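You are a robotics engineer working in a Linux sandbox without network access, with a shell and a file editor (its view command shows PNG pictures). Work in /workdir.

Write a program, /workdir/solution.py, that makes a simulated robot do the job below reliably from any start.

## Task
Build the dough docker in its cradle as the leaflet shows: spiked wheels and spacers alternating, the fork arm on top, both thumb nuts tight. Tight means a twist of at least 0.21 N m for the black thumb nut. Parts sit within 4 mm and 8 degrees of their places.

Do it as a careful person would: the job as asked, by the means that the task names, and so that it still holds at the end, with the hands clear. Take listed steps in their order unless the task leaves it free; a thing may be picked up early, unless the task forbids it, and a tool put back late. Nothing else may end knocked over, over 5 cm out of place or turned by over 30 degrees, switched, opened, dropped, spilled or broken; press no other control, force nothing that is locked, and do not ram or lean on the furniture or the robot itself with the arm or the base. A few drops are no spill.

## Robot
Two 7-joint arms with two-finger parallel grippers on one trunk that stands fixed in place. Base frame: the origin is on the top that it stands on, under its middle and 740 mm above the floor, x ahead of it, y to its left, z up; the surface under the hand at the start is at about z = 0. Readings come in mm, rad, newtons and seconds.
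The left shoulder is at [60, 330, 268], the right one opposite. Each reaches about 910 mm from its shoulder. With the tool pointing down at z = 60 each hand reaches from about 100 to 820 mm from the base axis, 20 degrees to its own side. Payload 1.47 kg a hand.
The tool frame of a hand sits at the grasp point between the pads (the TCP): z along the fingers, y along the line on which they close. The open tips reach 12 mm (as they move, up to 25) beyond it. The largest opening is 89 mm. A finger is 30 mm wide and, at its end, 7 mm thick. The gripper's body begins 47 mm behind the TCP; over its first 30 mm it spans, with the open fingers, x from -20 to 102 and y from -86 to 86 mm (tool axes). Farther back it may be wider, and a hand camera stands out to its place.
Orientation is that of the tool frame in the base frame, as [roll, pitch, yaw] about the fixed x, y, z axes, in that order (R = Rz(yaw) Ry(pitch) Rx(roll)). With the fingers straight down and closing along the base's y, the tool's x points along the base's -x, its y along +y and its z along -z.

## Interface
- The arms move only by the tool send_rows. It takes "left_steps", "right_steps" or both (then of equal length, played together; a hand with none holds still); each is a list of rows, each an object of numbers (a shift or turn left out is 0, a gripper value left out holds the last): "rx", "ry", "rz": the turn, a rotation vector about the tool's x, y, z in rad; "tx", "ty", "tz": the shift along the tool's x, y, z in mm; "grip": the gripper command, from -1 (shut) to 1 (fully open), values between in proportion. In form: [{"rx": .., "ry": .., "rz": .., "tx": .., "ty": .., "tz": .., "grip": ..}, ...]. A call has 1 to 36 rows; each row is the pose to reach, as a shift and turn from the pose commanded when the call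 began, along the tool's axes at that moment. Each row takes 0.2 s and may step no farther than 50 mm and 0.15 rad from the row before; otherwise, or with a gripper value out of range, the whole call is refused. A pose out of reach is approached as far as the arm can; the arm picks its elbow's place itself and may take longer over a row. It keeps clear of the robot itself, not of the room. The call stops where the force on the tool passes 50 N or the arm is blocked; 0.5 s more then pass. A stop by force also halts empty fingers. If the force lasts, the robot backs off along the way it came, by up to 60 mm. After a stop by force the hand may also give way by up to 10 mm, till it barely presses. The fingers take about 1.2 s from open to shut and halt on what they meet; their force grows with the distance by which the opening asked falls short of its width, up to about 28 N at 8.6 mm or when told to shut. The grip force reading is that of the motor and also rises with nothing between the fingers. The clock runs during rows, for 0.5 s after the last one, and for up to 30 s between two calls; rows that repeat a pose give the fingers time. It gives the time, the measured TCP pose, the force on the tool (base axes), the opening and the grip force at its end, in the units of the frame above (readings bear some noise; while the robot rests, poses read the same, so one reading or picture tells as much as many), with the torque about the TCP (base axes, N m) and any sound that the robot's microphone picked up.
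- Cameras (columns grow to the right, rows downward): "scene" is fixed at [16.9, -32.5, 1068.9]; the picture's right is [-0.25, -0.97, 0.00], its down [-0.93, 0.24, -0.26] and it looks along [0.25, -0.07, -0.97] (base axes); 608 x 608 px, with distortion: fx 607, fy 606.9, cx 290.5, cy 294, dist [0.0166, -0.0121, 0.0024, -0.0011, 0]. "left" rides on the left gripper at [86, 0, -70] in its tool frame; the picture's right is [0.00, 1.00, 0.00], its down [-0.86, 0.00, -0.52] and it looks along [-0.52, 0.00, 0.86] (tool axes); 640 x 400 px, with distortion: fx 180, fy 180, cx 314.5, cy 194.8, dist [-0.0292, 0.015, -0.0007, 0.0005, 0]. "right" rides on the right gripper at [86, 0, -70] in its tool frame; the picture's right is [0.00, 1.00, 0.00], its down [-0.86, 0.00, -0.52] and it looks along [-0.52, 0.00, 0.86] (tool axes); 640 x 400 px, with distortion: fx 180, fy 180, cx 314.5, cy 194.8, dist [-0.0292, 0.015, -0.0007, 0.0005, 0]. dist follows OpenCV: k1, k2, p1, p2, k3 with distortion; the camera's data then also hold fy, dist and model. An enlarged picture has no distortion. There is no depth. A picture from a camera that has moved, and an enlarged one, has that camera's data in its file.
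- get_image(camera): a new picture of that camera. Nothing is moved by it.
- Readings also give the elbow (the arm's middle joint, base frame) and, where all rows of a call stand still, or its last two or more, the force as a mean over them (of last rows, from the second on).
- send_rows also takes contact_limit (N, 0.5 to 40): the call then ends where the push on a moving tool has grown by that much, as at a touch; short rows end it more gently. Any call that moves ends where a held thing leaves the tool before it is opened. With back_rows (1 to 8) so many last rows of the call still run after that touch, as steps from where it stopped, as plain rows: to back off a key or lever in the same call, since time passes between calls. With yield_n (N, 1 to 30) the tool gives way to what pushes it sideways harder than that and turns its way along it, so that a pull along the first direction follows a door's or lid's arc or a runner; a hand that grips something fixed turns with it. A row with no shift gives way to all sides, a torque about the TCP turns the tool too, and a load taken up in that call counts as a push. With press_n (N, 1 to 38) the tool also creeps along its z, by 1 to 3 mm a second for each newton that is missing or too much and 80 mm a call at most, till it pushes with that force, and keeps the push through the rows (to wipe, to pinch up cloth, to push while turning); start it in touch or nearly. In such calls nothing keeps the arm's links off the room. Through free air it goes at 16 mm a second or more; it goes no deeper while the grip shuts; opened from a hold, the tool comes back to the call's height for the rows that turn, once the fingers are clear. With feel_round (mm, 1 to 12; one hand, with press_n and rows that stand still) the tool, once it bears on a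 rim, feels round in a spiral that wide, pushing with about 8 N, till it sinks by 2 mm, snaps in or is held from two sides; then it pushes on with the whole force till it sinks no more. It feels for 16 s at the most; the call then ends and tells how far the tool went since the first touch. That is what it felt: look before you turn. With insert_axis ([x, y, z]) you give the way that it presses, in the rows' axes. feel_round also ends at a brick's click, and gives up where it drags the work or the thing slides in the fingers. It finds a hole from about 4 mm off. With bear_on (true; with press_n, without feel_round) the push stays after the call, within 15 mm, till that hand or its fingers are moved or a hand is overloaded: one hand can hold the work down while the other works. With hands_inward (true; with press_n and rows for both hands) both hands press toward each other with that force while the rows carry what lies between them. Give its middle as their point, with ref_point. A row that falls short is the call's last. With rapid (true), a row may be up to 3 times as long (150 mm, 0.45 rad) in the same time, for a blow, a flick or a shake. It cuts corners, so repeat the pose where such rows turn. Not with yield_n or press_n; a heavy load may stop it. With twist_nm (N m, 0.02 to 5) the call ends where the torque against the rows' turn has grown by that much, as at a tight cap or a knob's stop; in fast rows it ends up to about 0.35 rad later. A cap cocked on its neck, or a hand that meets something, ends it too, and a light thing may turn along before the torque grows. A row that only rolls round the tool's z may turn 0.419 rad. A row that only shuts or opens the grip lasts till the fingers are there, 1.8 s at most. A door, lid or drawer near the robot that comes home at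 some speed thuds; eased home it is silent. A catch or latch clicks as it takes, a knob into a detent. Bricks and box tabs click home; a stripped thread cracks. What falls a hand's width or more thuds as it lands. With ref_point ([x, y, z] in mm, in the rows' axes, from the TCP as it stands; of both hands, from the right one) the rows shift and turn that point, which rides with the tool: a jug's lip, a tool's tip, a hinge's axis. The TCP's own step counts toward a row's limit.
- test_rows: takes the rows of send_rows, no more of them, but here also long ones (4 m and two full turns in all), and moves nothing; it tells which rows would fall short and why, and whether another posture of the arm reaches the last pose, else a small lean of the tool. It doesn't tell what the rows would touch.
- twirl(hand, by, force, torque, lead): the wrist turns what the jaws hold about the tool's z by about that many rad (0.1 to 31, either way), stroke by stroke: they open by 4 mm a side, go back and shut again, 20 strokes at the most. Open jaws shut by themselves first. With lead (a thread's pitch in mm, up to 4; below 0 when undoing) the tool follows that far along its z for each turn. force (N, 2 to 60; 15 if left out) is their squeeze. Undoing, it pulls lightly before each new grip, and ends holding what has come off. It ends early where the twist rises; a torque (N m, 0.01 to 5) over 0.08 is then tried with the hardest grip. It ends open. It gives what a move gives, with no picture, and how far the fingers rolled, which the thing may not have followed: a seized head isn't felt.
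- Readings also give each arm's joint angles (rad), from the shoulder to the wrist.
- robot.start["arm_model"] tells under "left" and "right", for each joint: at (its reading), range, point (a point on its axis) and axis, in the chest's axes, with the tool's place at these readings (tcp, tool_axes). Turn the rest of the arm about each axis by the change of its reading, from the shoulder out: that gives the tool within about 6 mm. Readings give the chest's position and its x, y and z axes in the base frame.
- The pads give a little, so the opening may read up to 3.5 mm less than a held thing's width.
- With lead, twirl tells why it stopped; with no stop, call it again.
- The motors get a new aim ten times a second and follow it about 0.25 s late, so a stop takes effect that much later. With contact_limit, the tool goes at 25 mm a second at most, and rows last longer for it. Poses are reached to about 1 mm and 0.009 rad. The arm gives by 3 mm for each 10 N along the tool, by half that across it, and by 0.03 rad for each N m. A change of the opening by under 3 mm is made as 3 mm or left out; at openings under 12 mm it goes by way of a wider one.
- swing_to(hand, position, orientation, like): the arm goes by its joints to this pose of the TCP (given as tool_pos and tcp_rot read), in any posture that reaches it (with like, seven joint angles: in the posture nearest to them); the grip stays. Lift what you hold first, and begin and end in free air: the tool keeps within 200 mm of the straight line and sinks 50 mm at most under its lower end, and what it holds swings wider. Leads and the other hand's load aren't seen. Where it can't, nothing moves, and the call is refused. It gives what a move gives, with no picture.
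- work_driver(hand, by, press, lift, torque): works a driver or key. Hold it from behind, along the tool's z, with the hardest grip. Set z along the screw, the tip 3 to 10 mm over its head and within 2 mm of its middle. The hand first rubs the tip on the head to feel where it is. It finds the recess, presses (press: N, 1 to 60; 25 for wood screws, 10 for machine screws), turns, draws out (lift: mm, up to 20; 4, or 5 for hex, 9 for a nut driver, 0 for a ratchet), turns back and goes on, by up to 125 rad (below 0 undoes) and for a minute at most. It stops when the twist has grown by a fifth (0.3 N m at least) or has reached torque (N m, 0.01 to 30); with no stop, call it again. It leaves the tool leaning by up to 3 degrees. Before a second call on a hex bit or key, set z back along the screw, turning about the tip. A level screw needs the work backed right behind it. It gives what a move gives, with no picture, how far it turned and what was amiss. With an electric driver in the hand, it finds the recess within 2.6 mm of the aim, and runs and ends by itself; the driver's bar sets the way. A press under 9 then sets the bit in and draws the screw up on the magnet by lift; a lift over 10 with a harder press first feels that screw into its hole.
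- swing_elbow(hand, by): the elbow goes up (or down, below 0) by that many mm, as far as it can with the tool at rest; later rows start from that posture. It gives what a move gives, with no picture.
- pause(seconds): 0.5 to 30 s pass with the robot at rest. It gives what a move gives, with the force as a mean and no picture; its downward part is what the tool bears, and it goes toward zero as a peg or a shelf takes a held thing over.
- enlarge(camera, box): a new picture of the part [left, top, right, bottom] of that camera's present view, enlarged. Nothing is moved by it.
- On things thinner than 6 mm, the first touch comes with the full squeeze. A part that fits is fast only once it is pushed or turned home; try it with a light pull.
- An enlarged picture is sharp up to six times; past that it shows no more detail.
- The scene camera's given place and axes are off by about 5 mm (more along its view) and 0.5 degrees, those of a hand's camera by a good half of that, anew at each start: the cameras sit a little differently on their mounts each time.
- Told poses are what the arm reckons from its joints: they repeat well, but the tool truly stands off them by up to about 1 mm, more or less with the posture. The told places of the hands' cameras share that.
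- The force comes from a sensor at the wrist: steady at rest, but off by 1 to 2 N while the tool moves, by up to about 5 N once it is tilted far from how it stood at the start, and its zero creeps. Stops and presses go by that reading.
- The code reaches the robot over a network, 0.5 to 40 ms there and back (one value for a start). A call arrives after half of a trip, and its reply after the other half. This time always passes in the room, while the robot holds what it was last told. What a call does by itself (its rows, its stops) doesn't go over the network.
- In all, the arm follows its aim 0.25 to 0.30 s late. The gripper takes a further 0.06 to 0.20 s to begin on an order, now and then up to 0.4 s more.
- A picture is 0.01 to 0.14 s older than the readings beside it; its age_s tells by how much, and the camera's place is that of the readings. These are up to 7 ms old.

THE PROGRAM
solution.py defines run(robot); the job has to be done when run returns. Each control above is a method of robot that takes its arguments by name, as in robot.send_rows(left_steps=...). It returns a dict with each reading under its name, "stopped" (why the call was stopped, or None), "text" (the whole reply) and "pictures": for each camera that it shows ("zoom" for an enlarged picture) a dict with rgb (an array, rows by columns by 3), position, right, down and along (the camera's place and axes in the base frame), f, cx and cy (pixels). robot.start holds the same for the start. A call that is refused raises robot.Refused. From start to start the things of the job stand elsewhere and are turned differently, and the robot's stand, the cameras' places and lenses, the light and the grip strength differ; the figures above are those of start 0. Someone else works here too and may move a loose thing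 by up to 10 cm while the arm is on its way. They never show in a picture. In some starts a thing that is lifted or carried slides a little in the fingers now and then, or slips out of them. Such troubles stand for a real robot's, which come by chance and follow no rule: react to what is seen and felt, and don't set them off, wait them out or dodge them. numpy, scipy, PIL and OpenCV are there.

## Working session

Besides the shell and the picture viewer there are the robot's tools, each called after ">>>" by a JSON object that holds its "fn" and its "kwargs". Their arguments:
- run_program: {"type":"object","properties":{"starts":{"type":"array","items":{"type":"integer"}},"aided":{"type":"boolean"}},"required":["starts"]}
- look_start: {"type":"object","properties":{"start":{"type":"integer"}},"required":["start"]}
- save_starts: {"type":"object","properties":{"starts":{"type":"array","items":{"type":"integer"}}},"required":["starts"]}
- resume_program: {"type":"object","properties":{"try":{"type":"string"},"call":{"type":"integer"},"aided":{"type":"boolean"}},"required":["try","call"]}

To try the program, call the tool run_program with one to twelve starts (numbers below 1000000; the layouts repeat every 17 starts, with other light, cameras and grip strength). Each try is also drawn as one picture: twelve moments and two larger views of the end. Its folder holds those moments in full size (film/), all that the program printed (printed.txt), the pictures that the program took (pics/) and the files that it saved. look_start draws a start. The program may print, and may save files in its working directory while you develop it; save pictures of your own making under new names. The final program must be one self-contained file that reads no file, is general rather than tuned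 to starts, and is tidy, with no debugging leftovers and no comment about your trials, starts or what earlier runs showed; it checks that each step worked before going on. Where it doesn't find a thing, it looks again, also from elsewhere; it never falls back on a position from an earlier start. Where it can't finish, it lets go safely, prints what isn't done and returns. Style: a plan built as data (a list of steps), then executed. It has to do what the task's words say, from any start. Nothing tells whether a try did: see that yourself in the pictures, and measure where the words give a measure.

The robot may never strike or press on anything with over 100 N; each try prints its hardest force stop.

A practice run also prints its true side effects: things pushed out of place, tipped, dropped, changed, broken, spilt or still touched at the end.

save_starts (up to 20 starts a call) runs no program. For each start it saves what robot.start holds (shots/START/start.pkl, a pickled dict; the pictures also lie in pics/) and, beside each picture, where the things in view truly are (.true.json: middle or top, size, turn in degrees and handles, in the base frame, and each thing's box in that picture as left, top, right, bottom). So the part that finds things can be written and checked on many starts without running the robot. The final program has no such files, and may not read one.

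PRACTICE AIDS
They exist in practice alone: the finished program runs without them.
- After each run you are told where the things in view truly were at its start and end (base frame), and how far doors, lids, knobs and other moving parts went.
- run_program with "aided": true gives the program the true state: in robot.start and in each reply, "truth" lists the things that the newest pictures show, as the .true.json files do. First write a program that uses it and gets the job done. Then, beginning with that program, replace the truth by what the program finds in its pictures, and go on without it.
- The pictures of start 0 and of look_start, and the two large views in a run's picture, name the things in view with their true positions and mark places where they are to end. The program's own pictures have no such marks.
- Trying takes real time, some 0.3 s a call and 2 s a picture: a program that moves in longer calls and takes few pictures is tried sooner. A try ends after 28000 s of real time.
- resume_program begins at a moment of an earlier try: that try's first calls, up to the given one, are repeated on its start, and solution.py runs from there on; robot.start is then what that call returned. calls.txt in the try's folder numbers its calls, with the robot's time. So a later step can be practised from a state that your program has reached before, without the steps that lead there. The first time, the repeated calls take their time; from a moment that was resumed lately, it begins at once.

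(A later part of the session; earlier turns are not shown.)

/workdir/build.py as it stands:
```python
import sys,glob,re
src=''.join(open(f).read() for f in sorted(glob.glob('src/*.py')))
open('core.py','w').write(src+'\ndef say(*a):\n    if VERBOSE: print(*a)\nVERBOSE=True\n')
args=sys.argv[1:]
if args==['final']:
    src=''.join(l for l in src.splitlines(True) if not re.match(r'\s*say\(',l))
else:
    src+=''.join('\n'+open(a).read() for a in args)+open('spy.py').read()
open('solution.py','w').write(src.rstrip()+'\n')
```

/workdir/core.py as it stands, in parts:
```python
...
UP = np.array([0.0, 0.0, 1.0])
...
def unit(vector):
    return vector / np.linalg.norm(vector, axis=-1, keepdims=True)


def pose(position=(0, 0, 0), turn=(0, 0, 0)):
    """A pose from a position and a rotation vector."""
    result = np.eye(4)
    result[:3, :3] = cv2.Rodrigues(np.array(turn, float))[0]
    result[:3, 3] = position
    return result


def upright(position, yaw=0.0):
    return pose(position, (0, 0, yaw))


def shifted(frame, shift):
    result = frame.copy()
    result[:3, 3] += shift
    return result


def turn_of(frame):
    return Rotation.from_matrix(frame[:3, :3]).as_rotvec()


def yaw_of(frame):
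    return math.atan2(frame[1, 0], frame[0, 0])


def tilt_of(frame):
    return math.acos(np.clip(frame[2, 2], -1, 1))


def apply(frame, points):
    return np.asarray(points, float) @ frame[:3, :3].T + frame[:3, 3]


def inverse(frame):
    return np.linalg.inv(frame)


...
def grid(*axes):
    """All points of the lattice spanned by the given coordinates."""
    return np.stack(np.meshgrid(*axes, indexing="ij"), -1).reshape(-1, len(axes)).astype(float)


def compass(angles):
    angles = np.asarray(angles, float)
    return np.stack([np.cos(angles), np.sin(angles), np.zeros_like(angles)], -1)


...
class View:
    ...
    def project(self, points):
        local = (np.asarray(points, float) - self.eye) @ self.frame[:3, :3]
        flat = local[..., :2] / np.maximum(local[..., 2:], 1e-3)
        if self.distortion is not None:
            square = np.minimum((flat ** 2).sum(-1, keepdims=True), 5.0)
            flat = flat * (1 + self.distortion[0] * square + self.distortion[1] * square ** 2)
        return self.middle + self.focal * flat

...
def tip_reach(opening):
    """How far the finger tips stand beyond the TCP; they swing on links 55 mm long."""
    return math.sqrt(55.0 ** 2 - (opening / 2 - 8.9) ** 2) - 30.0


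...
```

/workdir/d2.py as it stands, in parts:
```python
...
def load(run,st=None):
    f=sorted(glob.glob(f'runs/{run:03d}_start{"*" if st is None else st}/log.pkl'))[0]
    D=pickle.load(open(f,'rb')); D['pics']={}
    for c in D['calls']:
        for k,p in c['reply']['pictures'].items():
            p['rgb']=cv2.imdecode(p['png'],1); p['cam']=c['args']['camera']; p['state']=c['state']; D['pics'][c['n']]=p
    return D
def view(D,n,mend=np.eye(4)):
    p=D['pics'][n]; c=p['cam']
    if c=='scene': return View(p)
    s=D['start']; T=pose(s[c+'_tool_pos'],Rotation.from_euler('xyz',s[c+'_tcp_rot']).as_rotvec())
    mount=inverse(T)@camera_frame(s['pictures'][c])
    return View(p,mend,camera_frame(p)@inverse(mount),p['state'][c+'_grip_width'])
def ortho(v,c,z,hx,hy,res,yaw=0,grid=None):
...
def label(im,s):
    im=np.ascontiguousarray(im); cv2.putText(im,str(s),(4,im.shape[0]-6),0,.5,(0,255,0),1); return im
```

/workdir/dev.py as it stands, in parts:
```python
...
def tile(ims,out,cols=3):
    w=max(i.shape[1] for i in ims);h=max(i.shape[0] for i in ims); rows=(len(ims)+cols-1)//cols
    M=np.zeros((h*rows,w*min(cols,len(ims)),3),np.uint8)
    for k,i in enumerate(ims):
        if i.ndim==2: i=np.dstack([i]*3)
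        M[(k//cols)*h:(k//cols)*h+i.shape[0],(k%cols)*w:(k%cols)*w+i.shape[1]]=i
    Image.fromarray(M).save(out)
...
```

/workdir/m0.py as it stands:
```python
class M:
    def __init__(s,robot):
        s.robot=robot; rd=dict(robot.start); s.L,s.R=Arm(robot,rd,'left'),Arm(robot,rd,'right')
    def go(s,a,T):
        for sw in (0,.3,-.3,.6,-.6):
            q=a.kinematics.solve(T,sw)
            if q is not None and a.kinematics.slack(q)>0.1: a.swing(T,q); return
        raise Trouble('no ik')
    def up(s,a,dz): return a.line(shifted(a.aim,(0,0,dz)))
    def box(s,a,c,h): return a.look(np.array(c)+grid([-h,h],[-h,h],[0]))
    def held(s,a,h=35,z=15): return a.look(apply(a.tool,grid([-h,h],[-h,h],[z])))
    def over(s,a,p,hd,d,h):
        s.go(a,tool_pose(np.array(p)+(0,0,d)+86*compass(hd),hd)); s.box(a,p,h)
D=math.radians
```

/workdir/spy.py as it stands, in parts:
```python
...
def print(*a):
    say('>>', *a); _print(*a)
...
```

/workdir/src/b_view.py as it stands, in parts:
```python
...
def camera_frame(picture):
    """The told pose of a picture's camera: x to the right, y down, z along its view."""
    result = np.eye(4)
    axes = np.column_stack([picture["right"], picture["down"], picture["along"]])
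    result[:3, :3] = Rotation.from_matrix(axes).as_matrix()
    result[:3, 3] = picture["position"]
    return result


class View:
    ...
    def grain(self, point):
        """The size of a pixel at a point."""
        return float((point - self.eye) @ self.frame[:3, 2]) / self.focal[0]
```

View /workdir/v/a.png

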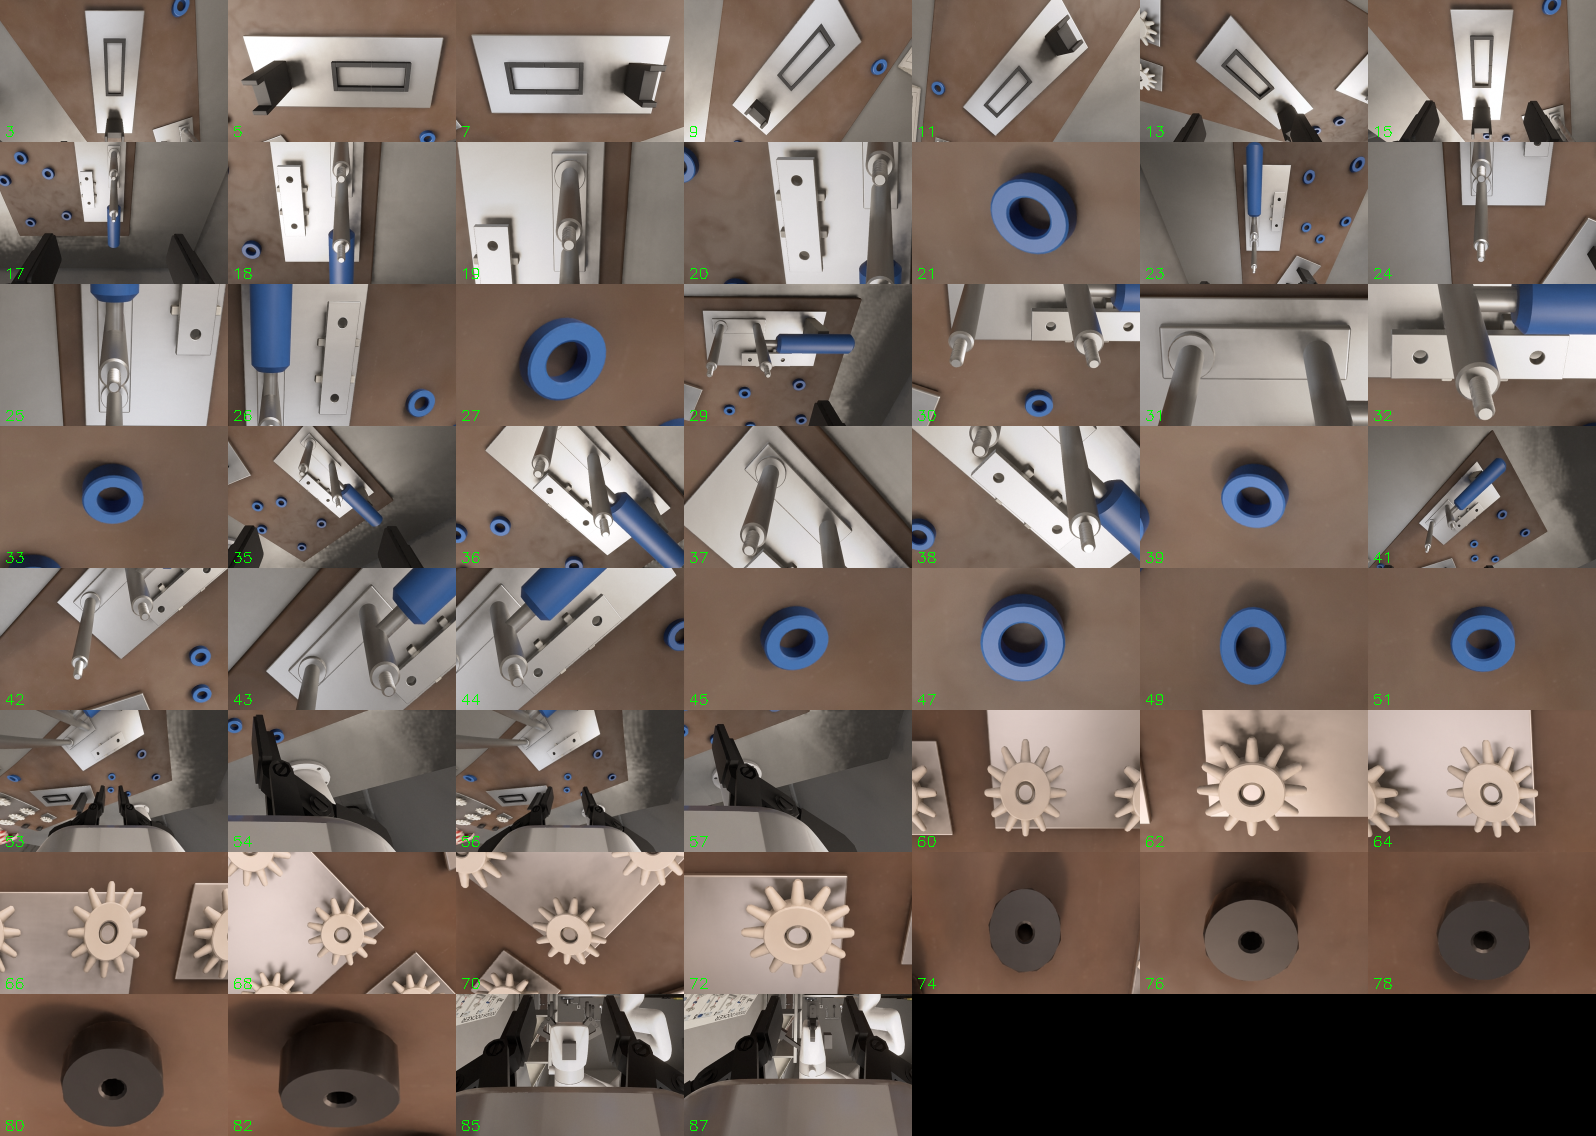

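```bash
cd /workdir && python3 -c "
from d2 import *
D=load(18,2)
def plane(v,O,ex,ey,xs,ys,g=10):
    U,V=np.meshgrid(xs,ys); X=O+U[...,None]*ex+V[...,None]*ey
    uv=v.project(X).astype(np.float32); im=cv2.remap(v.rgb,uv[...,0],uv[...,1],cv2.INTER_CUBIC); im=(255*np.clip(im/255,0,1)**.5).astype(np.uint8)
    for k in range(-400,400,g):
        if xs.min()<k<xs.max(): u=np.abs(xs-k).argmin(); im[::4,u]=(255,0,0); cv2.putText(im,str(k),(u+2,12),0,.35,(255,255,0))
        if ys.min()<k<ys.max(): u=np.abs(ys-k).argmin(); im[u,::4]=(255,0,0); cv2.putText(im,str(k),(2,u-2),0,.35,(255,255,0))
    return im
ims=[]
for n in (54,57):
    v=view(D,n); T=v.tool; ims.append(plane(v,apply(T,(15,0,0)),T[:3,1],T[:3,2],np.arange(0,100,.13),np.arange(-50,30,.16)))
for n in (85,87):
    v=view(D,n); s=D['pics'][n]['state']; T=pose(s['left_tool_pos'],Rotation.from_euler('xyz',s['left_tcp_rot']).as_rotvec())
    ex=T[:3,1] if n==85 else T[:3,0]
    ims.append(plane(v,T[:3,3],ex,T[:3,2],np.arange(-190,190,.5),np.arange(-220,30,.5),20))
tile(ims,'v/a.png',2)"
```

```text
(no output)
```

View /workdir/v/a.png

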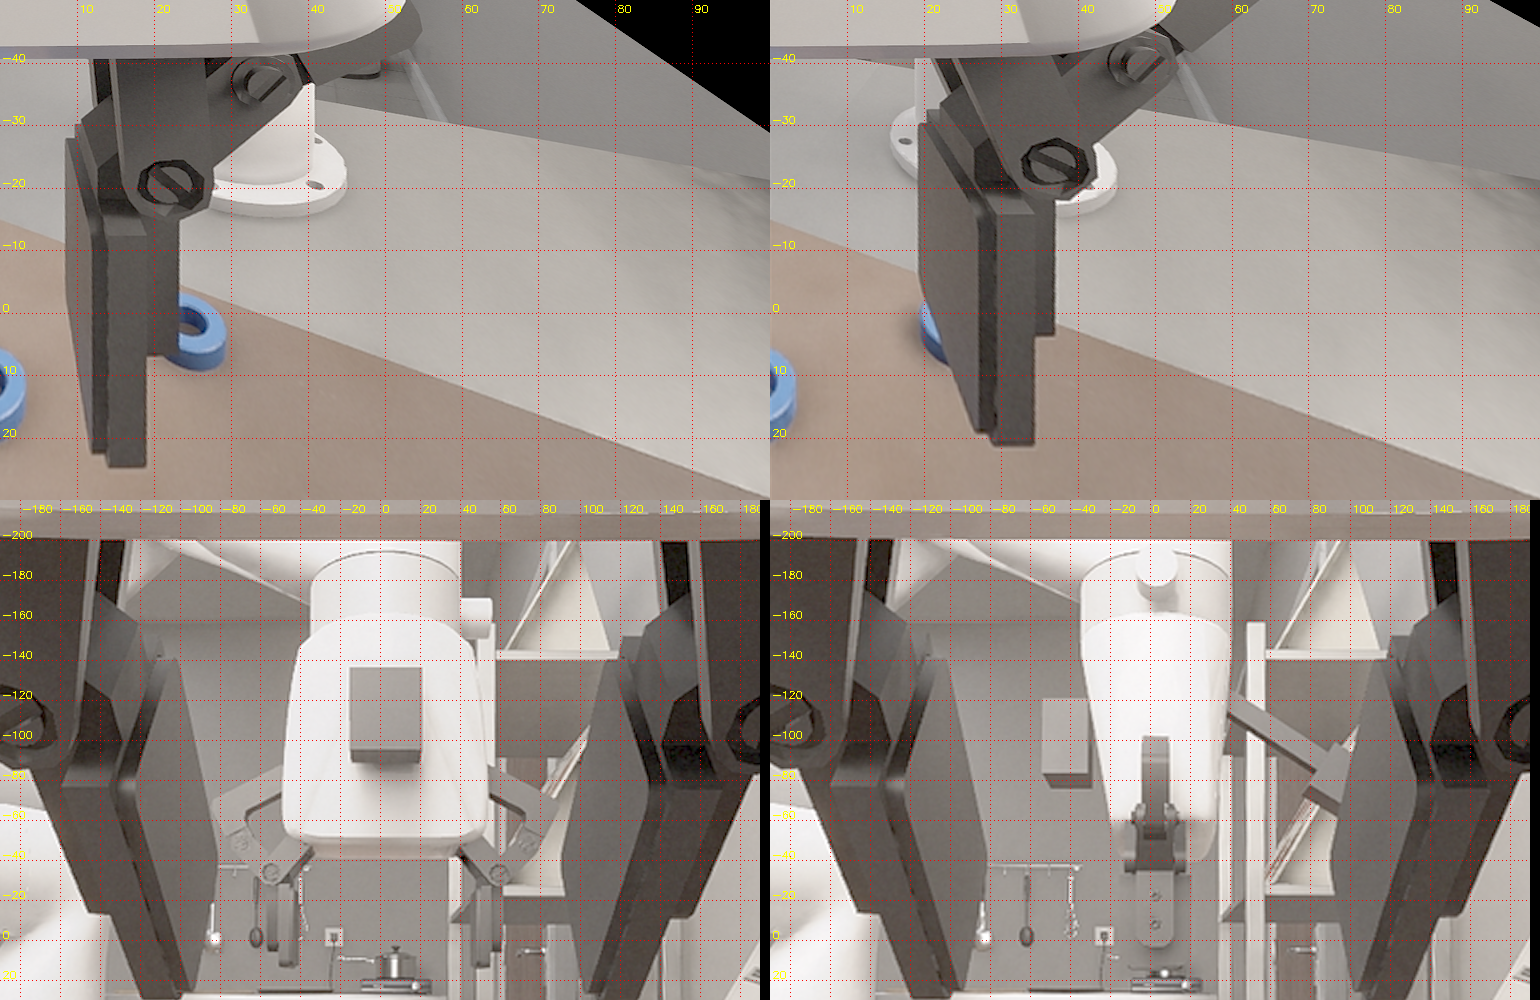

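```bash
cd /workdir && cat > src/b_shapes.py <<'EOF'
# ---------------------------------------------------------------- solids and their edges

@dataclass
class Solid:
    """A box, or a cylinder about its z, given by its middle's pose and its half sizes."""
    frame: np.ndarray
    half: np.ndarray
    round: bool = False

    def at(self, frame):
        return Solid(frame @ self.frame, self.half, self.round)

    def local(self, points):
        return (points - self.frame[:3, 3]) @ self.frame[:3, :3]

    def distance(self, points):
        """The points' distances from the surface, below 0 inside."""
        local = np.abs(self.local(points))
        if self.round:
            local = np.stack([np.hypot(local[..., 0], local[..., 1]), local[..., 2]], -1)
        over = local - self.half[-local.shape[-1]:]
        return np.linalg.norm(np.maximum(over, 0), axis=-1) + np.minimum(over.max(-1), 0)

    def hides(self, eye, points, swell):
        """Which points lie behind this solid, grown by `swell`, as seen from the eye."""
        start = self.local(eye)
        way = self.local(points) - start + 1e-9
        half = self.half + swell
        near, far = np.sort([(-half - start) / way, (half - start) / way], axis=0)
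        enter, leave = np.maximum(near.max(-1), 0), np.minimum(far.min(-1), 1)
        if self.round:
            square = (way[:, :2] ** 2).sum(-1)
            middle = -(way[:, :2] @ start[:2]) / square
            spread = np.sqrt(np.maximum(middle ** 2 - (start[:2] @ start[:2] - half[0] ** 2) / square, 0))
            enter, leave = np.maximum(enter, middle - spread), np.minimum(leave, middle + spread)
        return enter < leave

    def skin(self, spacing):
        """Points spread over the surface."""
        counts = np.ceil(2 * self.half / spacing).astype(int) + 1
        points = grid(*(np.linspace(-1, 1, count) for count in counts))
        points = points[np.abs(points).max(1) == 1]
        if self.round:
            points[:, :2] /= np.maximum(np.linalg.norm(points[:, :2], axis=1, keepdims=True), 1)
        return apply(self.frame, points * self.half)


def box(x, y, z):
    spans = np.sort(np.array([x, y, z], float))
    return Solid(pose(spans.mean(1)), (spans[:, 1] - spans[:, 0]) / 2)


def cylinder(radius, z, frame=np.eye(4)):
    return Solid(frame @ pose((0, 0, np.mean(z))), np.array([radius, radius, (z[1] - z[0]) / 2]), True)


# A sample of an edge is a row of seven: a point, the edge's direction there and a radius. With a
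# radius the point lies on the axis of something round, whose outline shows that far beside it.

def ring(radius, z, count=24):
    angles = np.arange(count) * 2 * math.pi / count
    return np.column_stack([radius * compass(angles) + z * UP, compass(angles + math.pi / 2), np.zeros(count)])


def stroke(start, end, count, radii=(0, 0)):
    start, end = np.array(start, float), np.array(end, float)
    parts = (np.arange(count)[:, None] + 0.5) / count
    return np.column_stack([start + parts * (end - start), np.tile(unit(end - start), (count, 1)),
                            radii[0] + parts * (radii[1] - radii[0])])


def flanks(start, end, radii, count):
    return np.vstack([stroke(start, end, count, side * np.array(radii)) for side in (1, -1)])


def rectangle(x, y, z, counts):
    corners = [(x[0], y[0], z), (x[1], y[0], z), (x[1], y[1], z), (x[0], y[1], z)]
    return np.vstack([stroke(corners[side - 1], corners[side], counts[1 - side % 2]) for side in range(4)])


def placed(frame, *edges):
    edges = np.vstack(edges)
    return np.column_stack([apply(frame, edges[:, :3]), edges[:, 3:6] @ frame[:3, :3].T, edges[:, 6]])


EOF
git mv 2>/dev/null; mv src/b_view.py src/d_view.py
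cat > src/d_view.py <<'EOF'
# ---------------------------------------------------------------- pictures

def camera_frame(picture):
    """The told pose of a picture's camera: x to the right, y down, z along its view."""
    result = np.eye(4)
    axes = np.column_stack([picture["right"], picture["down"], picture["along"]])
    result[:3, :3] = Rotation.from_matrix(axes).as_matrix()
    result[:3, 3] = picture["position"]
    return result


def lookup(image, pixels):
    """An image's values at pixels given in an array of rows by columns by 2."""
    return cv2.remap(image, pixels.astype(np.float32), None, cv2.INTER_LINEAR, borderMode=cv2.BORDER_REPLICATE)


class View:
    """A picture, its camera's pose, and the solids known to stand in front of the camera."""

    def __init__(self, picture, mend=np.eye(4), screens=()):
        self.rgb = picture["rgb"]
        self.frame = camera_frame(picture) @ mend
        self.focal = np.array([picture["f"], picture.get("fy", picture["f"])])
        self.middle = np.array([picture["cx"], picture["cy"]])
        self.distortion = picture.get("dist")
        self.size = np.array(self.rgb.shape[1::-1])
        self.screens = list(screens)
        self.blurred = {}

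    @property
    def eye(self):
        return self.frame[:3, 3]

    def project(self, points):
        local = (np.asarray(points, float) - self.eye) @ self.frame[:3, :3]
        flat = local[..., :2] / np.maximum(local[..., 2:], 1e-3)
        if self.distortion is not None:
            square = np.minimum((flat ** 2).sum(-1, keepdims=True), 5.0)
            flat = flat * (1 + self.distortion[0] * square + self.distortion[1] * square ** 2)
        return self.middle + self.focal * flat

    def grain(self, point):
        """The size of a pixel at a point."""
        return max(float((point - self.eye) @ self.frame[:3, 2]), 1.0) / self.focal[0]

    def shows(self, points):
        pixels = self.project(points)
        seen = ((pixels > 3) & (pixels < self.size - 4)).all(-1)
        for screen in self.screens:
            seen &= ~screen.hides(self.eye, points, 0.7)
        return seen

    def blur(self, pixels):
        """The picture blurred by about that many pixels, and the exact number."""
        sigma = 2 ** (round(2 * math.log2(max(pixels, 0.7))) / 2)
        if sigma not in self.blurred:
            self.blurred[sigma] = cv2.GaussianBlur(self.rgb.astype(np.float32), (0, 0), sigma)
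        return self.blurred[sigma], sigma

    def outline(self, shape, frame):
        """The visible edge points of a shape, and the way across the edge at each."""
        edges = placed(frame, shape.edges)
        across = np.cross(edges[:, 3:6], unit(edges[:, :3] - self.eye))
        seen = np.linalg.norm(across, axis=1) > 0.15
        across = unit(across + 1e-9)
        points = edges[:, :3] + across * edges[:, 6:]
        seen &= self.shows(points)
        for solid in shape.solids:
            seen &= ~solid.at(frame).hides(self.eye, points, -0.25)
        return points, across, seen

    def edges_near(self, points, across, reach):
        """For each point, how far across the likeliest edge lies, and how clear it is from 0 to 1."""
        grain = self.grain(points.mean(0))
        step = max(reach / 8, grain / 2)
        image, sigma = self.blur(0.8 * step / grain)
        offsets = np.arange(-10, 11) * step
        profile = lookup(image, self.project(points[:, None] + across[:, None] * offsets[:, None]))
        slope = np.linalg.norm(profile[:, 2:] - profile[:, :-2], axis=-1)
        contrast = slope * (sigma + 0.5) * grain / step / (profile.mean((1, 2))[:, None] + 20)
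        clear = (contrast ** 2 / (contrast ** 2 + FAINT_EDGE ** 2))[:, 1:-1]
        before, here, after = slope[:, :-2], slope[:, 1:-1], slope[:, 2:]
        peaks = (here > before) & (here >= after)
        where = offsets[2:-2] + step * (before - after) / np.minimum(2 * (before + after) - 4 * here, -1e-6)
        merit = peaks * clear * np.sqrt(here) * np.exp(-(offsets[2:-2] / (6 * step)) ** 2)
        best = np.arange(len(points)), merit.argmax(1)
        return (where * peaks)[best], (clear * peaks)[best]


FAINT_EDGE = 0.08


EOF
cat > dims.py <<'EOF'
from d2 import *
from scipy.optimize import least_squares
from types import SimpleNamespace as NS
def hand(w):
    t=tip_reach(w); S=[box((-25,25),(-52,52),(-100,-44))]
    for s in (1,-1): S+=[box((-15,15),(s*w/2,s*(w/2+7)),(t-38,t)),box((-10,10),(s*w/2,s*(w/2+13)),(t-45,t-15)),box((-15,15),(s*w/2,s*(w/2+17)),(t-75,t-38)),box((-10,10),(s*w/2,s*(w/2+42)),(t-95,t-50))]
    return S
def V(D,n,mend=np.eye(4)):
    p=D['pics'][n]; c=p['cam']
    if c=='scene': return View(p)
    s=D['start']; T=pose(s[c+'_tool_pos'],Rotation.from_euler('xyz',s[c+'_tcp_rot']).as_rotvec())
    mount=inverse(T)@camera_frame(s['pictures'][c]); tool=camera_frame(p)@inverse(mount)
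    v=View(p,mend,[x.at(tool) for x in hand(p['state'][c+'_grip_width'])]); v.told=camera_frame(p); v.tool=tool; v.n=n
    return v
def bundle(make,dims,free,P,views,mend=np.eye(4),dof=(1,1,1,0,0,1),cal=False,reaches=(4,3,2,1.5,1,.7,.5,.5),jit=.3):
    dims=dict(dims); P=P.copy(); mend=mend.copy(); dof=np.array(dof,float); nv=len(views); J=np.zeros((nv,3))
    for reach in reaches:
        sh=make(NS(**dims)); obs=[]
        for v,j in zip(views,J):
            v.frame=shifted(v.told@mend,j); X,A,seen=v.outline(sh,P); idx=np.flatnonzero(seen)
            if len(idx)==0: obs.append(None); continue
            off,cl=v.edges_near(X[idx],A[idx],reach); Tg=X[idx]+A[idx]*off[:,None]
            obs.append((idx,apply(inverse(v.frame),Tg),A[idx]@v.frame[:3,:3],cl/(0.05+.4*v.grain(X[idx].mean(0)))))
        fr=free if reach<=2 else []
        def un(x):
            d=dict(dims); 
            for k,dx in zip(fr,x[12+3*nv:]): d[k]+=dx
            return d,P@pose(x[:3]*dof[:3],x[3:6]*dof[3:]/100),mend@pose(x[6:9]*cal,x[9:12]*cal/100),x[12:12+3*nv].reshape(-1,3)
        def res(x,split=False):
            d,Q,m,jj=un(x); E=placed(Q,make(NS(**d)).edges); out=[]
            for v,o,j in zip(views,obs,jj):
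                if o is None: continue
                idx,Tg,A,w=o; f=shifted(v.told@m,j); e=E[idx]; ac=unit(np.cross(e[:,3:6],e[:,:3]-f[:3,3])); X=apply(inverse(f),e[:,:3]+ac*e[:,6:])
                r=((X-Tg)*A).sum(1); c=max(reach/4,.15)
                out.append(r if split else np.sign(r)*np.sqrt(np.log1p((r/c)**2))*c*w/3)
            if split: return out
            return np.concatenate(out+[x[:12]*.05,x[12+3*nv:]*.05,jj.ravel()/jit])
        x=np.zeros(12+3*nv+len(fr)); x[12:12+3*nv]=J.ravel()
        x=least_squares(res,x,max_nfev=8).x; R=res(x,True); dims,P,mend,J=un(x)
    for v,j in zip(views,J): v.frame=shifted(v.told@mend,j)
    print('dims',{k:round(float(dims[k]),2) for k in free}); print('pose',P[:3,3],'yaw %.2f tilt %.2f'%(np.degrees(yaw_of(P)),np.degrees(tilt_of(P))),'mend',mend[:3,3],np.degrees(turn_of(mend)),'mad',np.array([np.median(np.abs(r)) for r in R]),'jit',np.abs(J).max(0))
    return dims,P,mend
def draw(v,sh,P,scale=1,crop=True,gamma=.7,size=None):
    X,A,seen=v.outline(sh,P); uv=v.project(X[seen]); im=(255*(v.rgb/255.)**gamma).astype(np.uint8); o=np.zeros(2)
    if crop and len(uv):
        lo=np.maximum(uv.min(0)-20,0).astype(int); hi=(uv.max(0)+20).astype(int); im=im[lo[1]:hi[1],lo[0]:hi[0]]; o=lo
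    if size: scale=min(size[0]/im.shape[1],size[1]/im.shape[0])
    im=cv2.resize(im,None,fx=scale,fy=scale,interpolation=cv2.INTER_CUBIC)
    for p in (uv-o+.5)*scale-.5: cv2.circle(im,tuple((p*16).astype(int).tolist()),18,(255,0,0),-1,cv2.LINE_AA,4)
    return label(im,getattr(v,'n',''))
EOF
python3 build.py m0.py m2.py; sed -i 's/^def view(D,n,mend=np.eye(4)):/def view_old(D,n,mend=np.eye(4)):/' d2.py
cat > t1.py <<'EOF'
from dims import *
D=load(18,2)
def cradle(d):
    S=[box((-125,125),(-50,50),(-9,0)),box((d.r0,d.r1),(-d.ry,d.ry),(0,d.rh))]
    for s in (1,-1): S+=[box((d.c-d.ox,d.c+d.ox),(s*d.iy,s*d.oy),(0,d.h)),box((d.c+s*d.ix,d.c+s*d.ox),(-d.oy,d.oy),(0,d.h))]
    E=[rectangle((-125,125),(-50,50),0,(30,14)),rectangle((d.c-d.ox,d.c+d.ox),(-d.oy,d.oy),d.h,(20,8)),rectangle((d.c-d.ix,d.c+d.ix),(-d.iy,d.iy),d.h,(20,8)),
       rectangle((d.c-d.ox,d.c+d.ox),(-d.oy,d.oy),0,(20,8)),rectangle((d.c-d.ix,d.c+d.ix),(-d.iy,d.iy),0,(20,8))]
    for s in (1,-1): E.append(rectangle((d.r0,d.r1),(s*d.ey,s*d.ry),d.rh,(5,2)))
    return NS(solids=S,edges=np.vstack(E))
vs=[V(D,n) for n in (3,5,7,9,11,13,15)]
d0=dict(c=-35,ix=46.3,iy=14.3,ox=52.3,oy=20.3,h=6,r0=76,r1=92,ry=20,ey=15,rh=74)
d,P,m=bundle(cradle,d0,list(d0),upright((338,-102,23),np.radians(-113)),vs,cal=True,reaches=(6,5,4,3,2,1.5,1,.7,.5,.5))
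pickle.dump(m,open('mendR2.pkl','wb'))
tile([draw(v,cradle(NS(**d)),P,size=(780,480)) for v in vs[1:5]],'v/a.png',2)
EOF
time python3 t1.py
```

```text
dims {'c': -34.66, 'ix': 46.6, 'iy': 14.14, 'ox': 52.65, 'oy': 20.14, 'h': 7.71, 'r0': 75.96, 'r1': 95.34, 'ry': 20.4, 'ey': 15.11, 'rh': 74.51}
pose [ 338.64 -101.82   45.71] yaw -113.15 tilt 0.00 mend [  3.68  11.25 -27.81] [-0.72 -0.46 -0.3 ] mad [0.4  0.1  0.17 0.35 0.28 0.14 0.27] jit [0.38 0.15 0.12]
real	0m10.599s
user	0m17.028s
sys	0m0.573s
```

View /workdir/v/a.png

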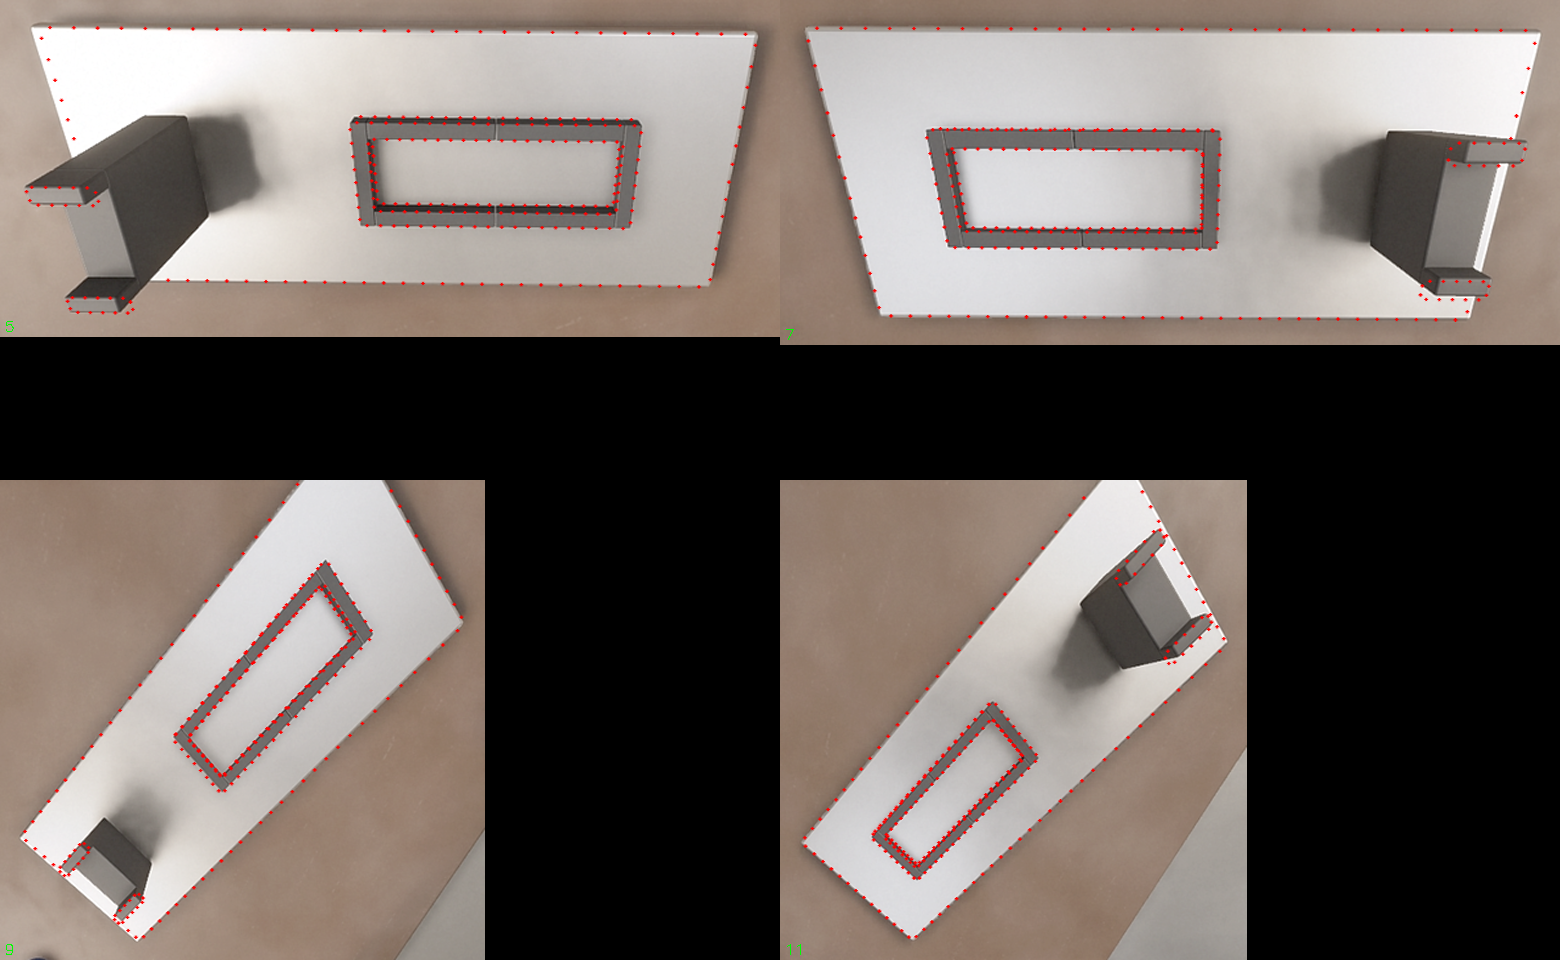

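```bash
cd /workdir && sed -i 's/rectangle((-125,125),(-50,50),0,(30,14))/rectangle((d.p0,d.p1),(-d.py,d.py),0,(30,14))/; s/d0=dict(c=-35,/d0=dict(p0=-125,p1=125,py=50,c=-35,/; s/cal=True,/cal=True,dof=(1,1,0,0,0,1),/; s/h=6,/h=8,/' t1.py && sed -i 's/(6,5,4,3,2,1.5,1,.7,.5,.5)/(6,5,4,3,2,2,2,1.5,1,.7,.5,.5)/' t1.py && python3 t1.py
```

```text
dims {'p0': -123.34, 'p1': 124.53, 'py': 48.56, 'c': -34.64, 'ix': 45.8, 'iy': 13.85, 'ox': 51.73, 'oy': 19.77, 'h': 7.52, 'r0': 73.68, 'r1': 92.59, 'ry': 19.82, 'ey': 14.72, 'rh': 74.01}
pose [ 338.33 -101.8    23.  ] yaw -113.04 tilt 0.00 mend [ 1.61  0.88 -3.28] [-0.12 -0.06 -0.24] mad [0.16 0.11 0.13 0.09 0.1  0.13 0.16] jit [0.13 0.13 0.1 ]
```

View /workdir/v/a.png

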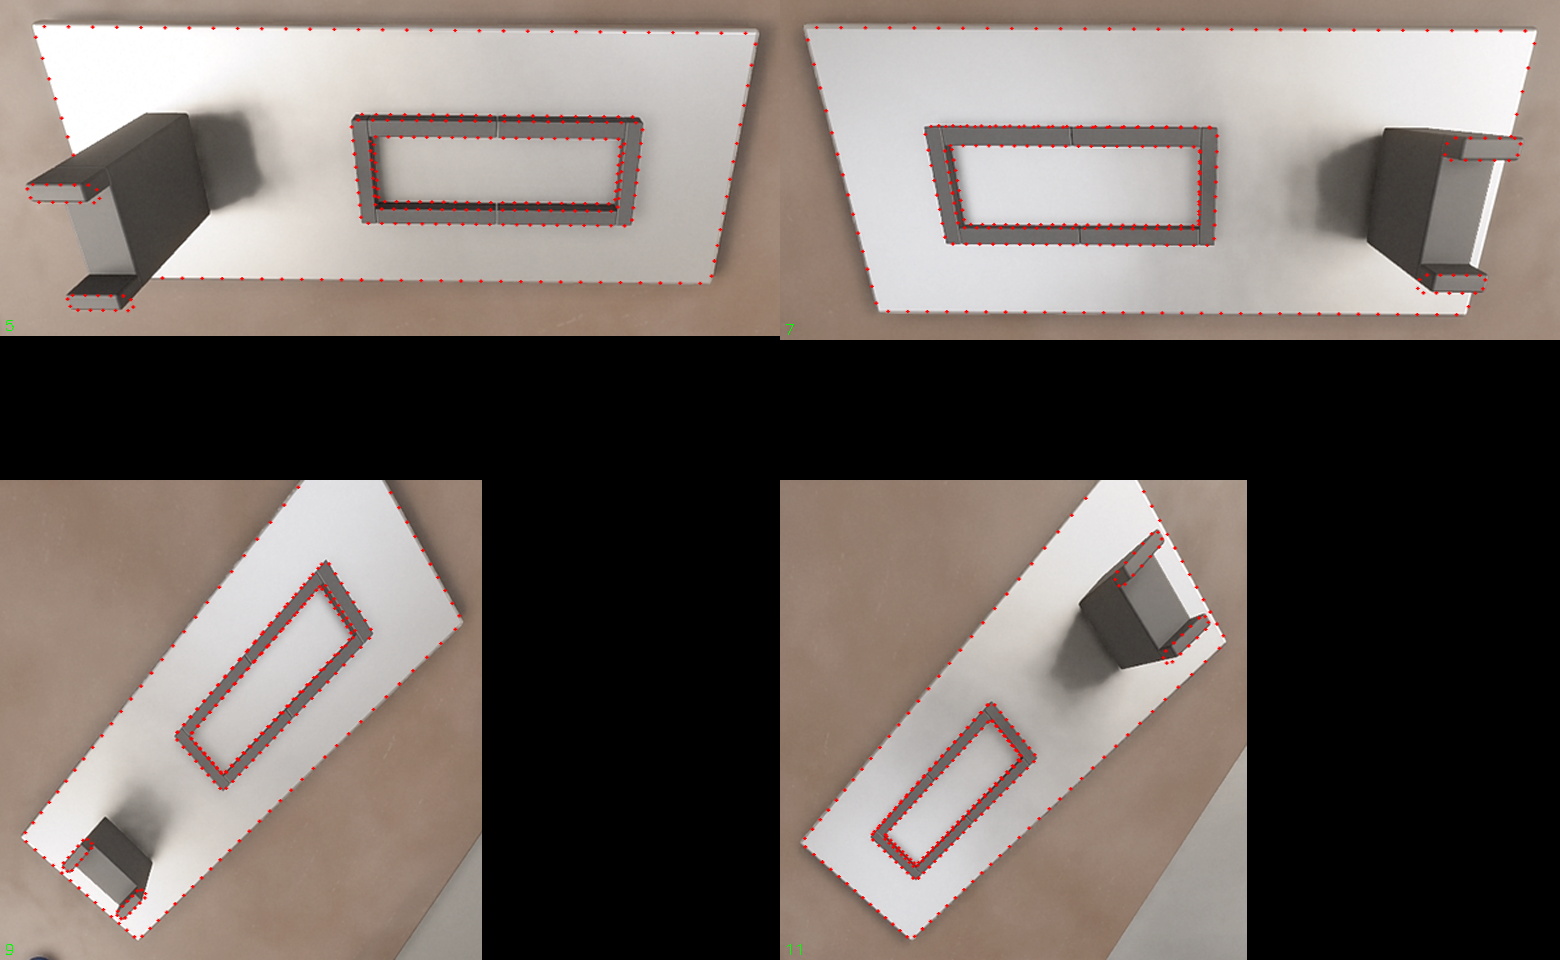

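```bash
cd /workdir && cat > t2.py <<'EOF'
from dims import *
D=load(18,2); m=pickle.load(open('mendR2.pkl','rb')); D13=load(13,2)
def frame(d):
    H=pose((0,0,d.hz),(0,math.pi/2,0)); A=pose((d.xa,0,0)); B=pose((d.xb,0,0))
    S=[box((d.b0,d.b1),(-d.by,d.by),(0,d.bh)),cylinder(d.rc,(0,d.zc),A),cylinder(d.rh,(d.h0+d.hc,d.h1-d.hc),H),cylinder(d.rn,(-25,2),H)]
    E=[rectangle((d.b0,d.b1),(-d.by,d.by),d.bh,(16,8)),placed(A,ring(d.rc,d.zc)),placed(H,flanks((0,0,5),(0,0,95),(d.rh,d.rh),12),ring(d.rh,d.h0+d.hc),ring(d.rh-d.hc,d.h0),ring(d.rh,d.h1-d.hc),ring(d.rh-d.hc,d.h1))]
    for T,r,rs in ((A,d.ra,d.rsa),(B,d.rb,d.rsb)):
        S+=[cylinder(r,(0,d.zs-(r-rs)),T),cylinder(rs,(100,d.zs),T),cylinder(d.rt,(100,d.zt-(d.rt-d.rf)),T)]
        E+=[placed(T,flanks((0,0,15),(0,0,130),(r,r),12),ring(r,d.zs-(r-rs)),ring(rs,d.zs),ring(d.rf,d.zt),flanks((0,0,140),(0,0,153),(d.rt,d.rt),4))]
    return NS(solids=S,edges=np.vstack(E))
vs=[V(D,n) for n in (17,18,19,23,24,25,29,30,31,32,35,36,37,41,42,43)]+[V(D13,7)]
d0=dict(xa=-85,xb=-25,hz=78,b0=-100,b1=-10,by=13,bh=6,rc=10,zc=11,rh=13.5,h0=0,h1=100,hc=3,rn=5,ra=6,rb=8,rsa=4.8,rsb=6.8,zs=138,rt=3,zt=155,rf=2)
d,P,m2=bundle(frame,d0,[k for k in d0 if k not in('xa','rn')],upright((470,-365,18),np.radians(-90)),vs,m,dof=(1,1,0,0,0,1),reaches=(3,2,2,2,1.5,1.5,1,1,.7,.5,.5))
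tile([draw(v,frame(NS(**d)),P,size=(530,400)) for v in vs if v.n in (19,29,30,31,32,37,42,43,7)],'v/a.png',3)
EOF
python3 t2.py
```

```text
dims {'xb': -24.98, 'hz': 73.82, 'b0': -99.61, 'b1': -10.83, 'by': 12.44, 'bh': 7.39, 'rc': 10.53, 'zc': 11.56, 'rh': 13.44, 'h0': 0.83, 'h1': 95.92, 'hc': -0.0, 'ra': 6.0, 'rb': 7.01, 'rsa': 5.0, 'rsb': 6.0, 'zs': 137.25, 'rt': 2.98, 'zt': 154.28, 'rf': 2.01}
pose [ 470.16 -365.23   18.  ] yaw -90.11 tilt 0.00 mend [ 1.61  0.88 -3.28] [-0.12 -0.06 -0.24] mad [0.17 0.1  0.11 0.22 0.07 0.08 0.15 0.06 0.08 0.03 0.16 0.08 0.12 0.16 0.07 0.06 0.24] jit [0.47 0.23 0.15]
```

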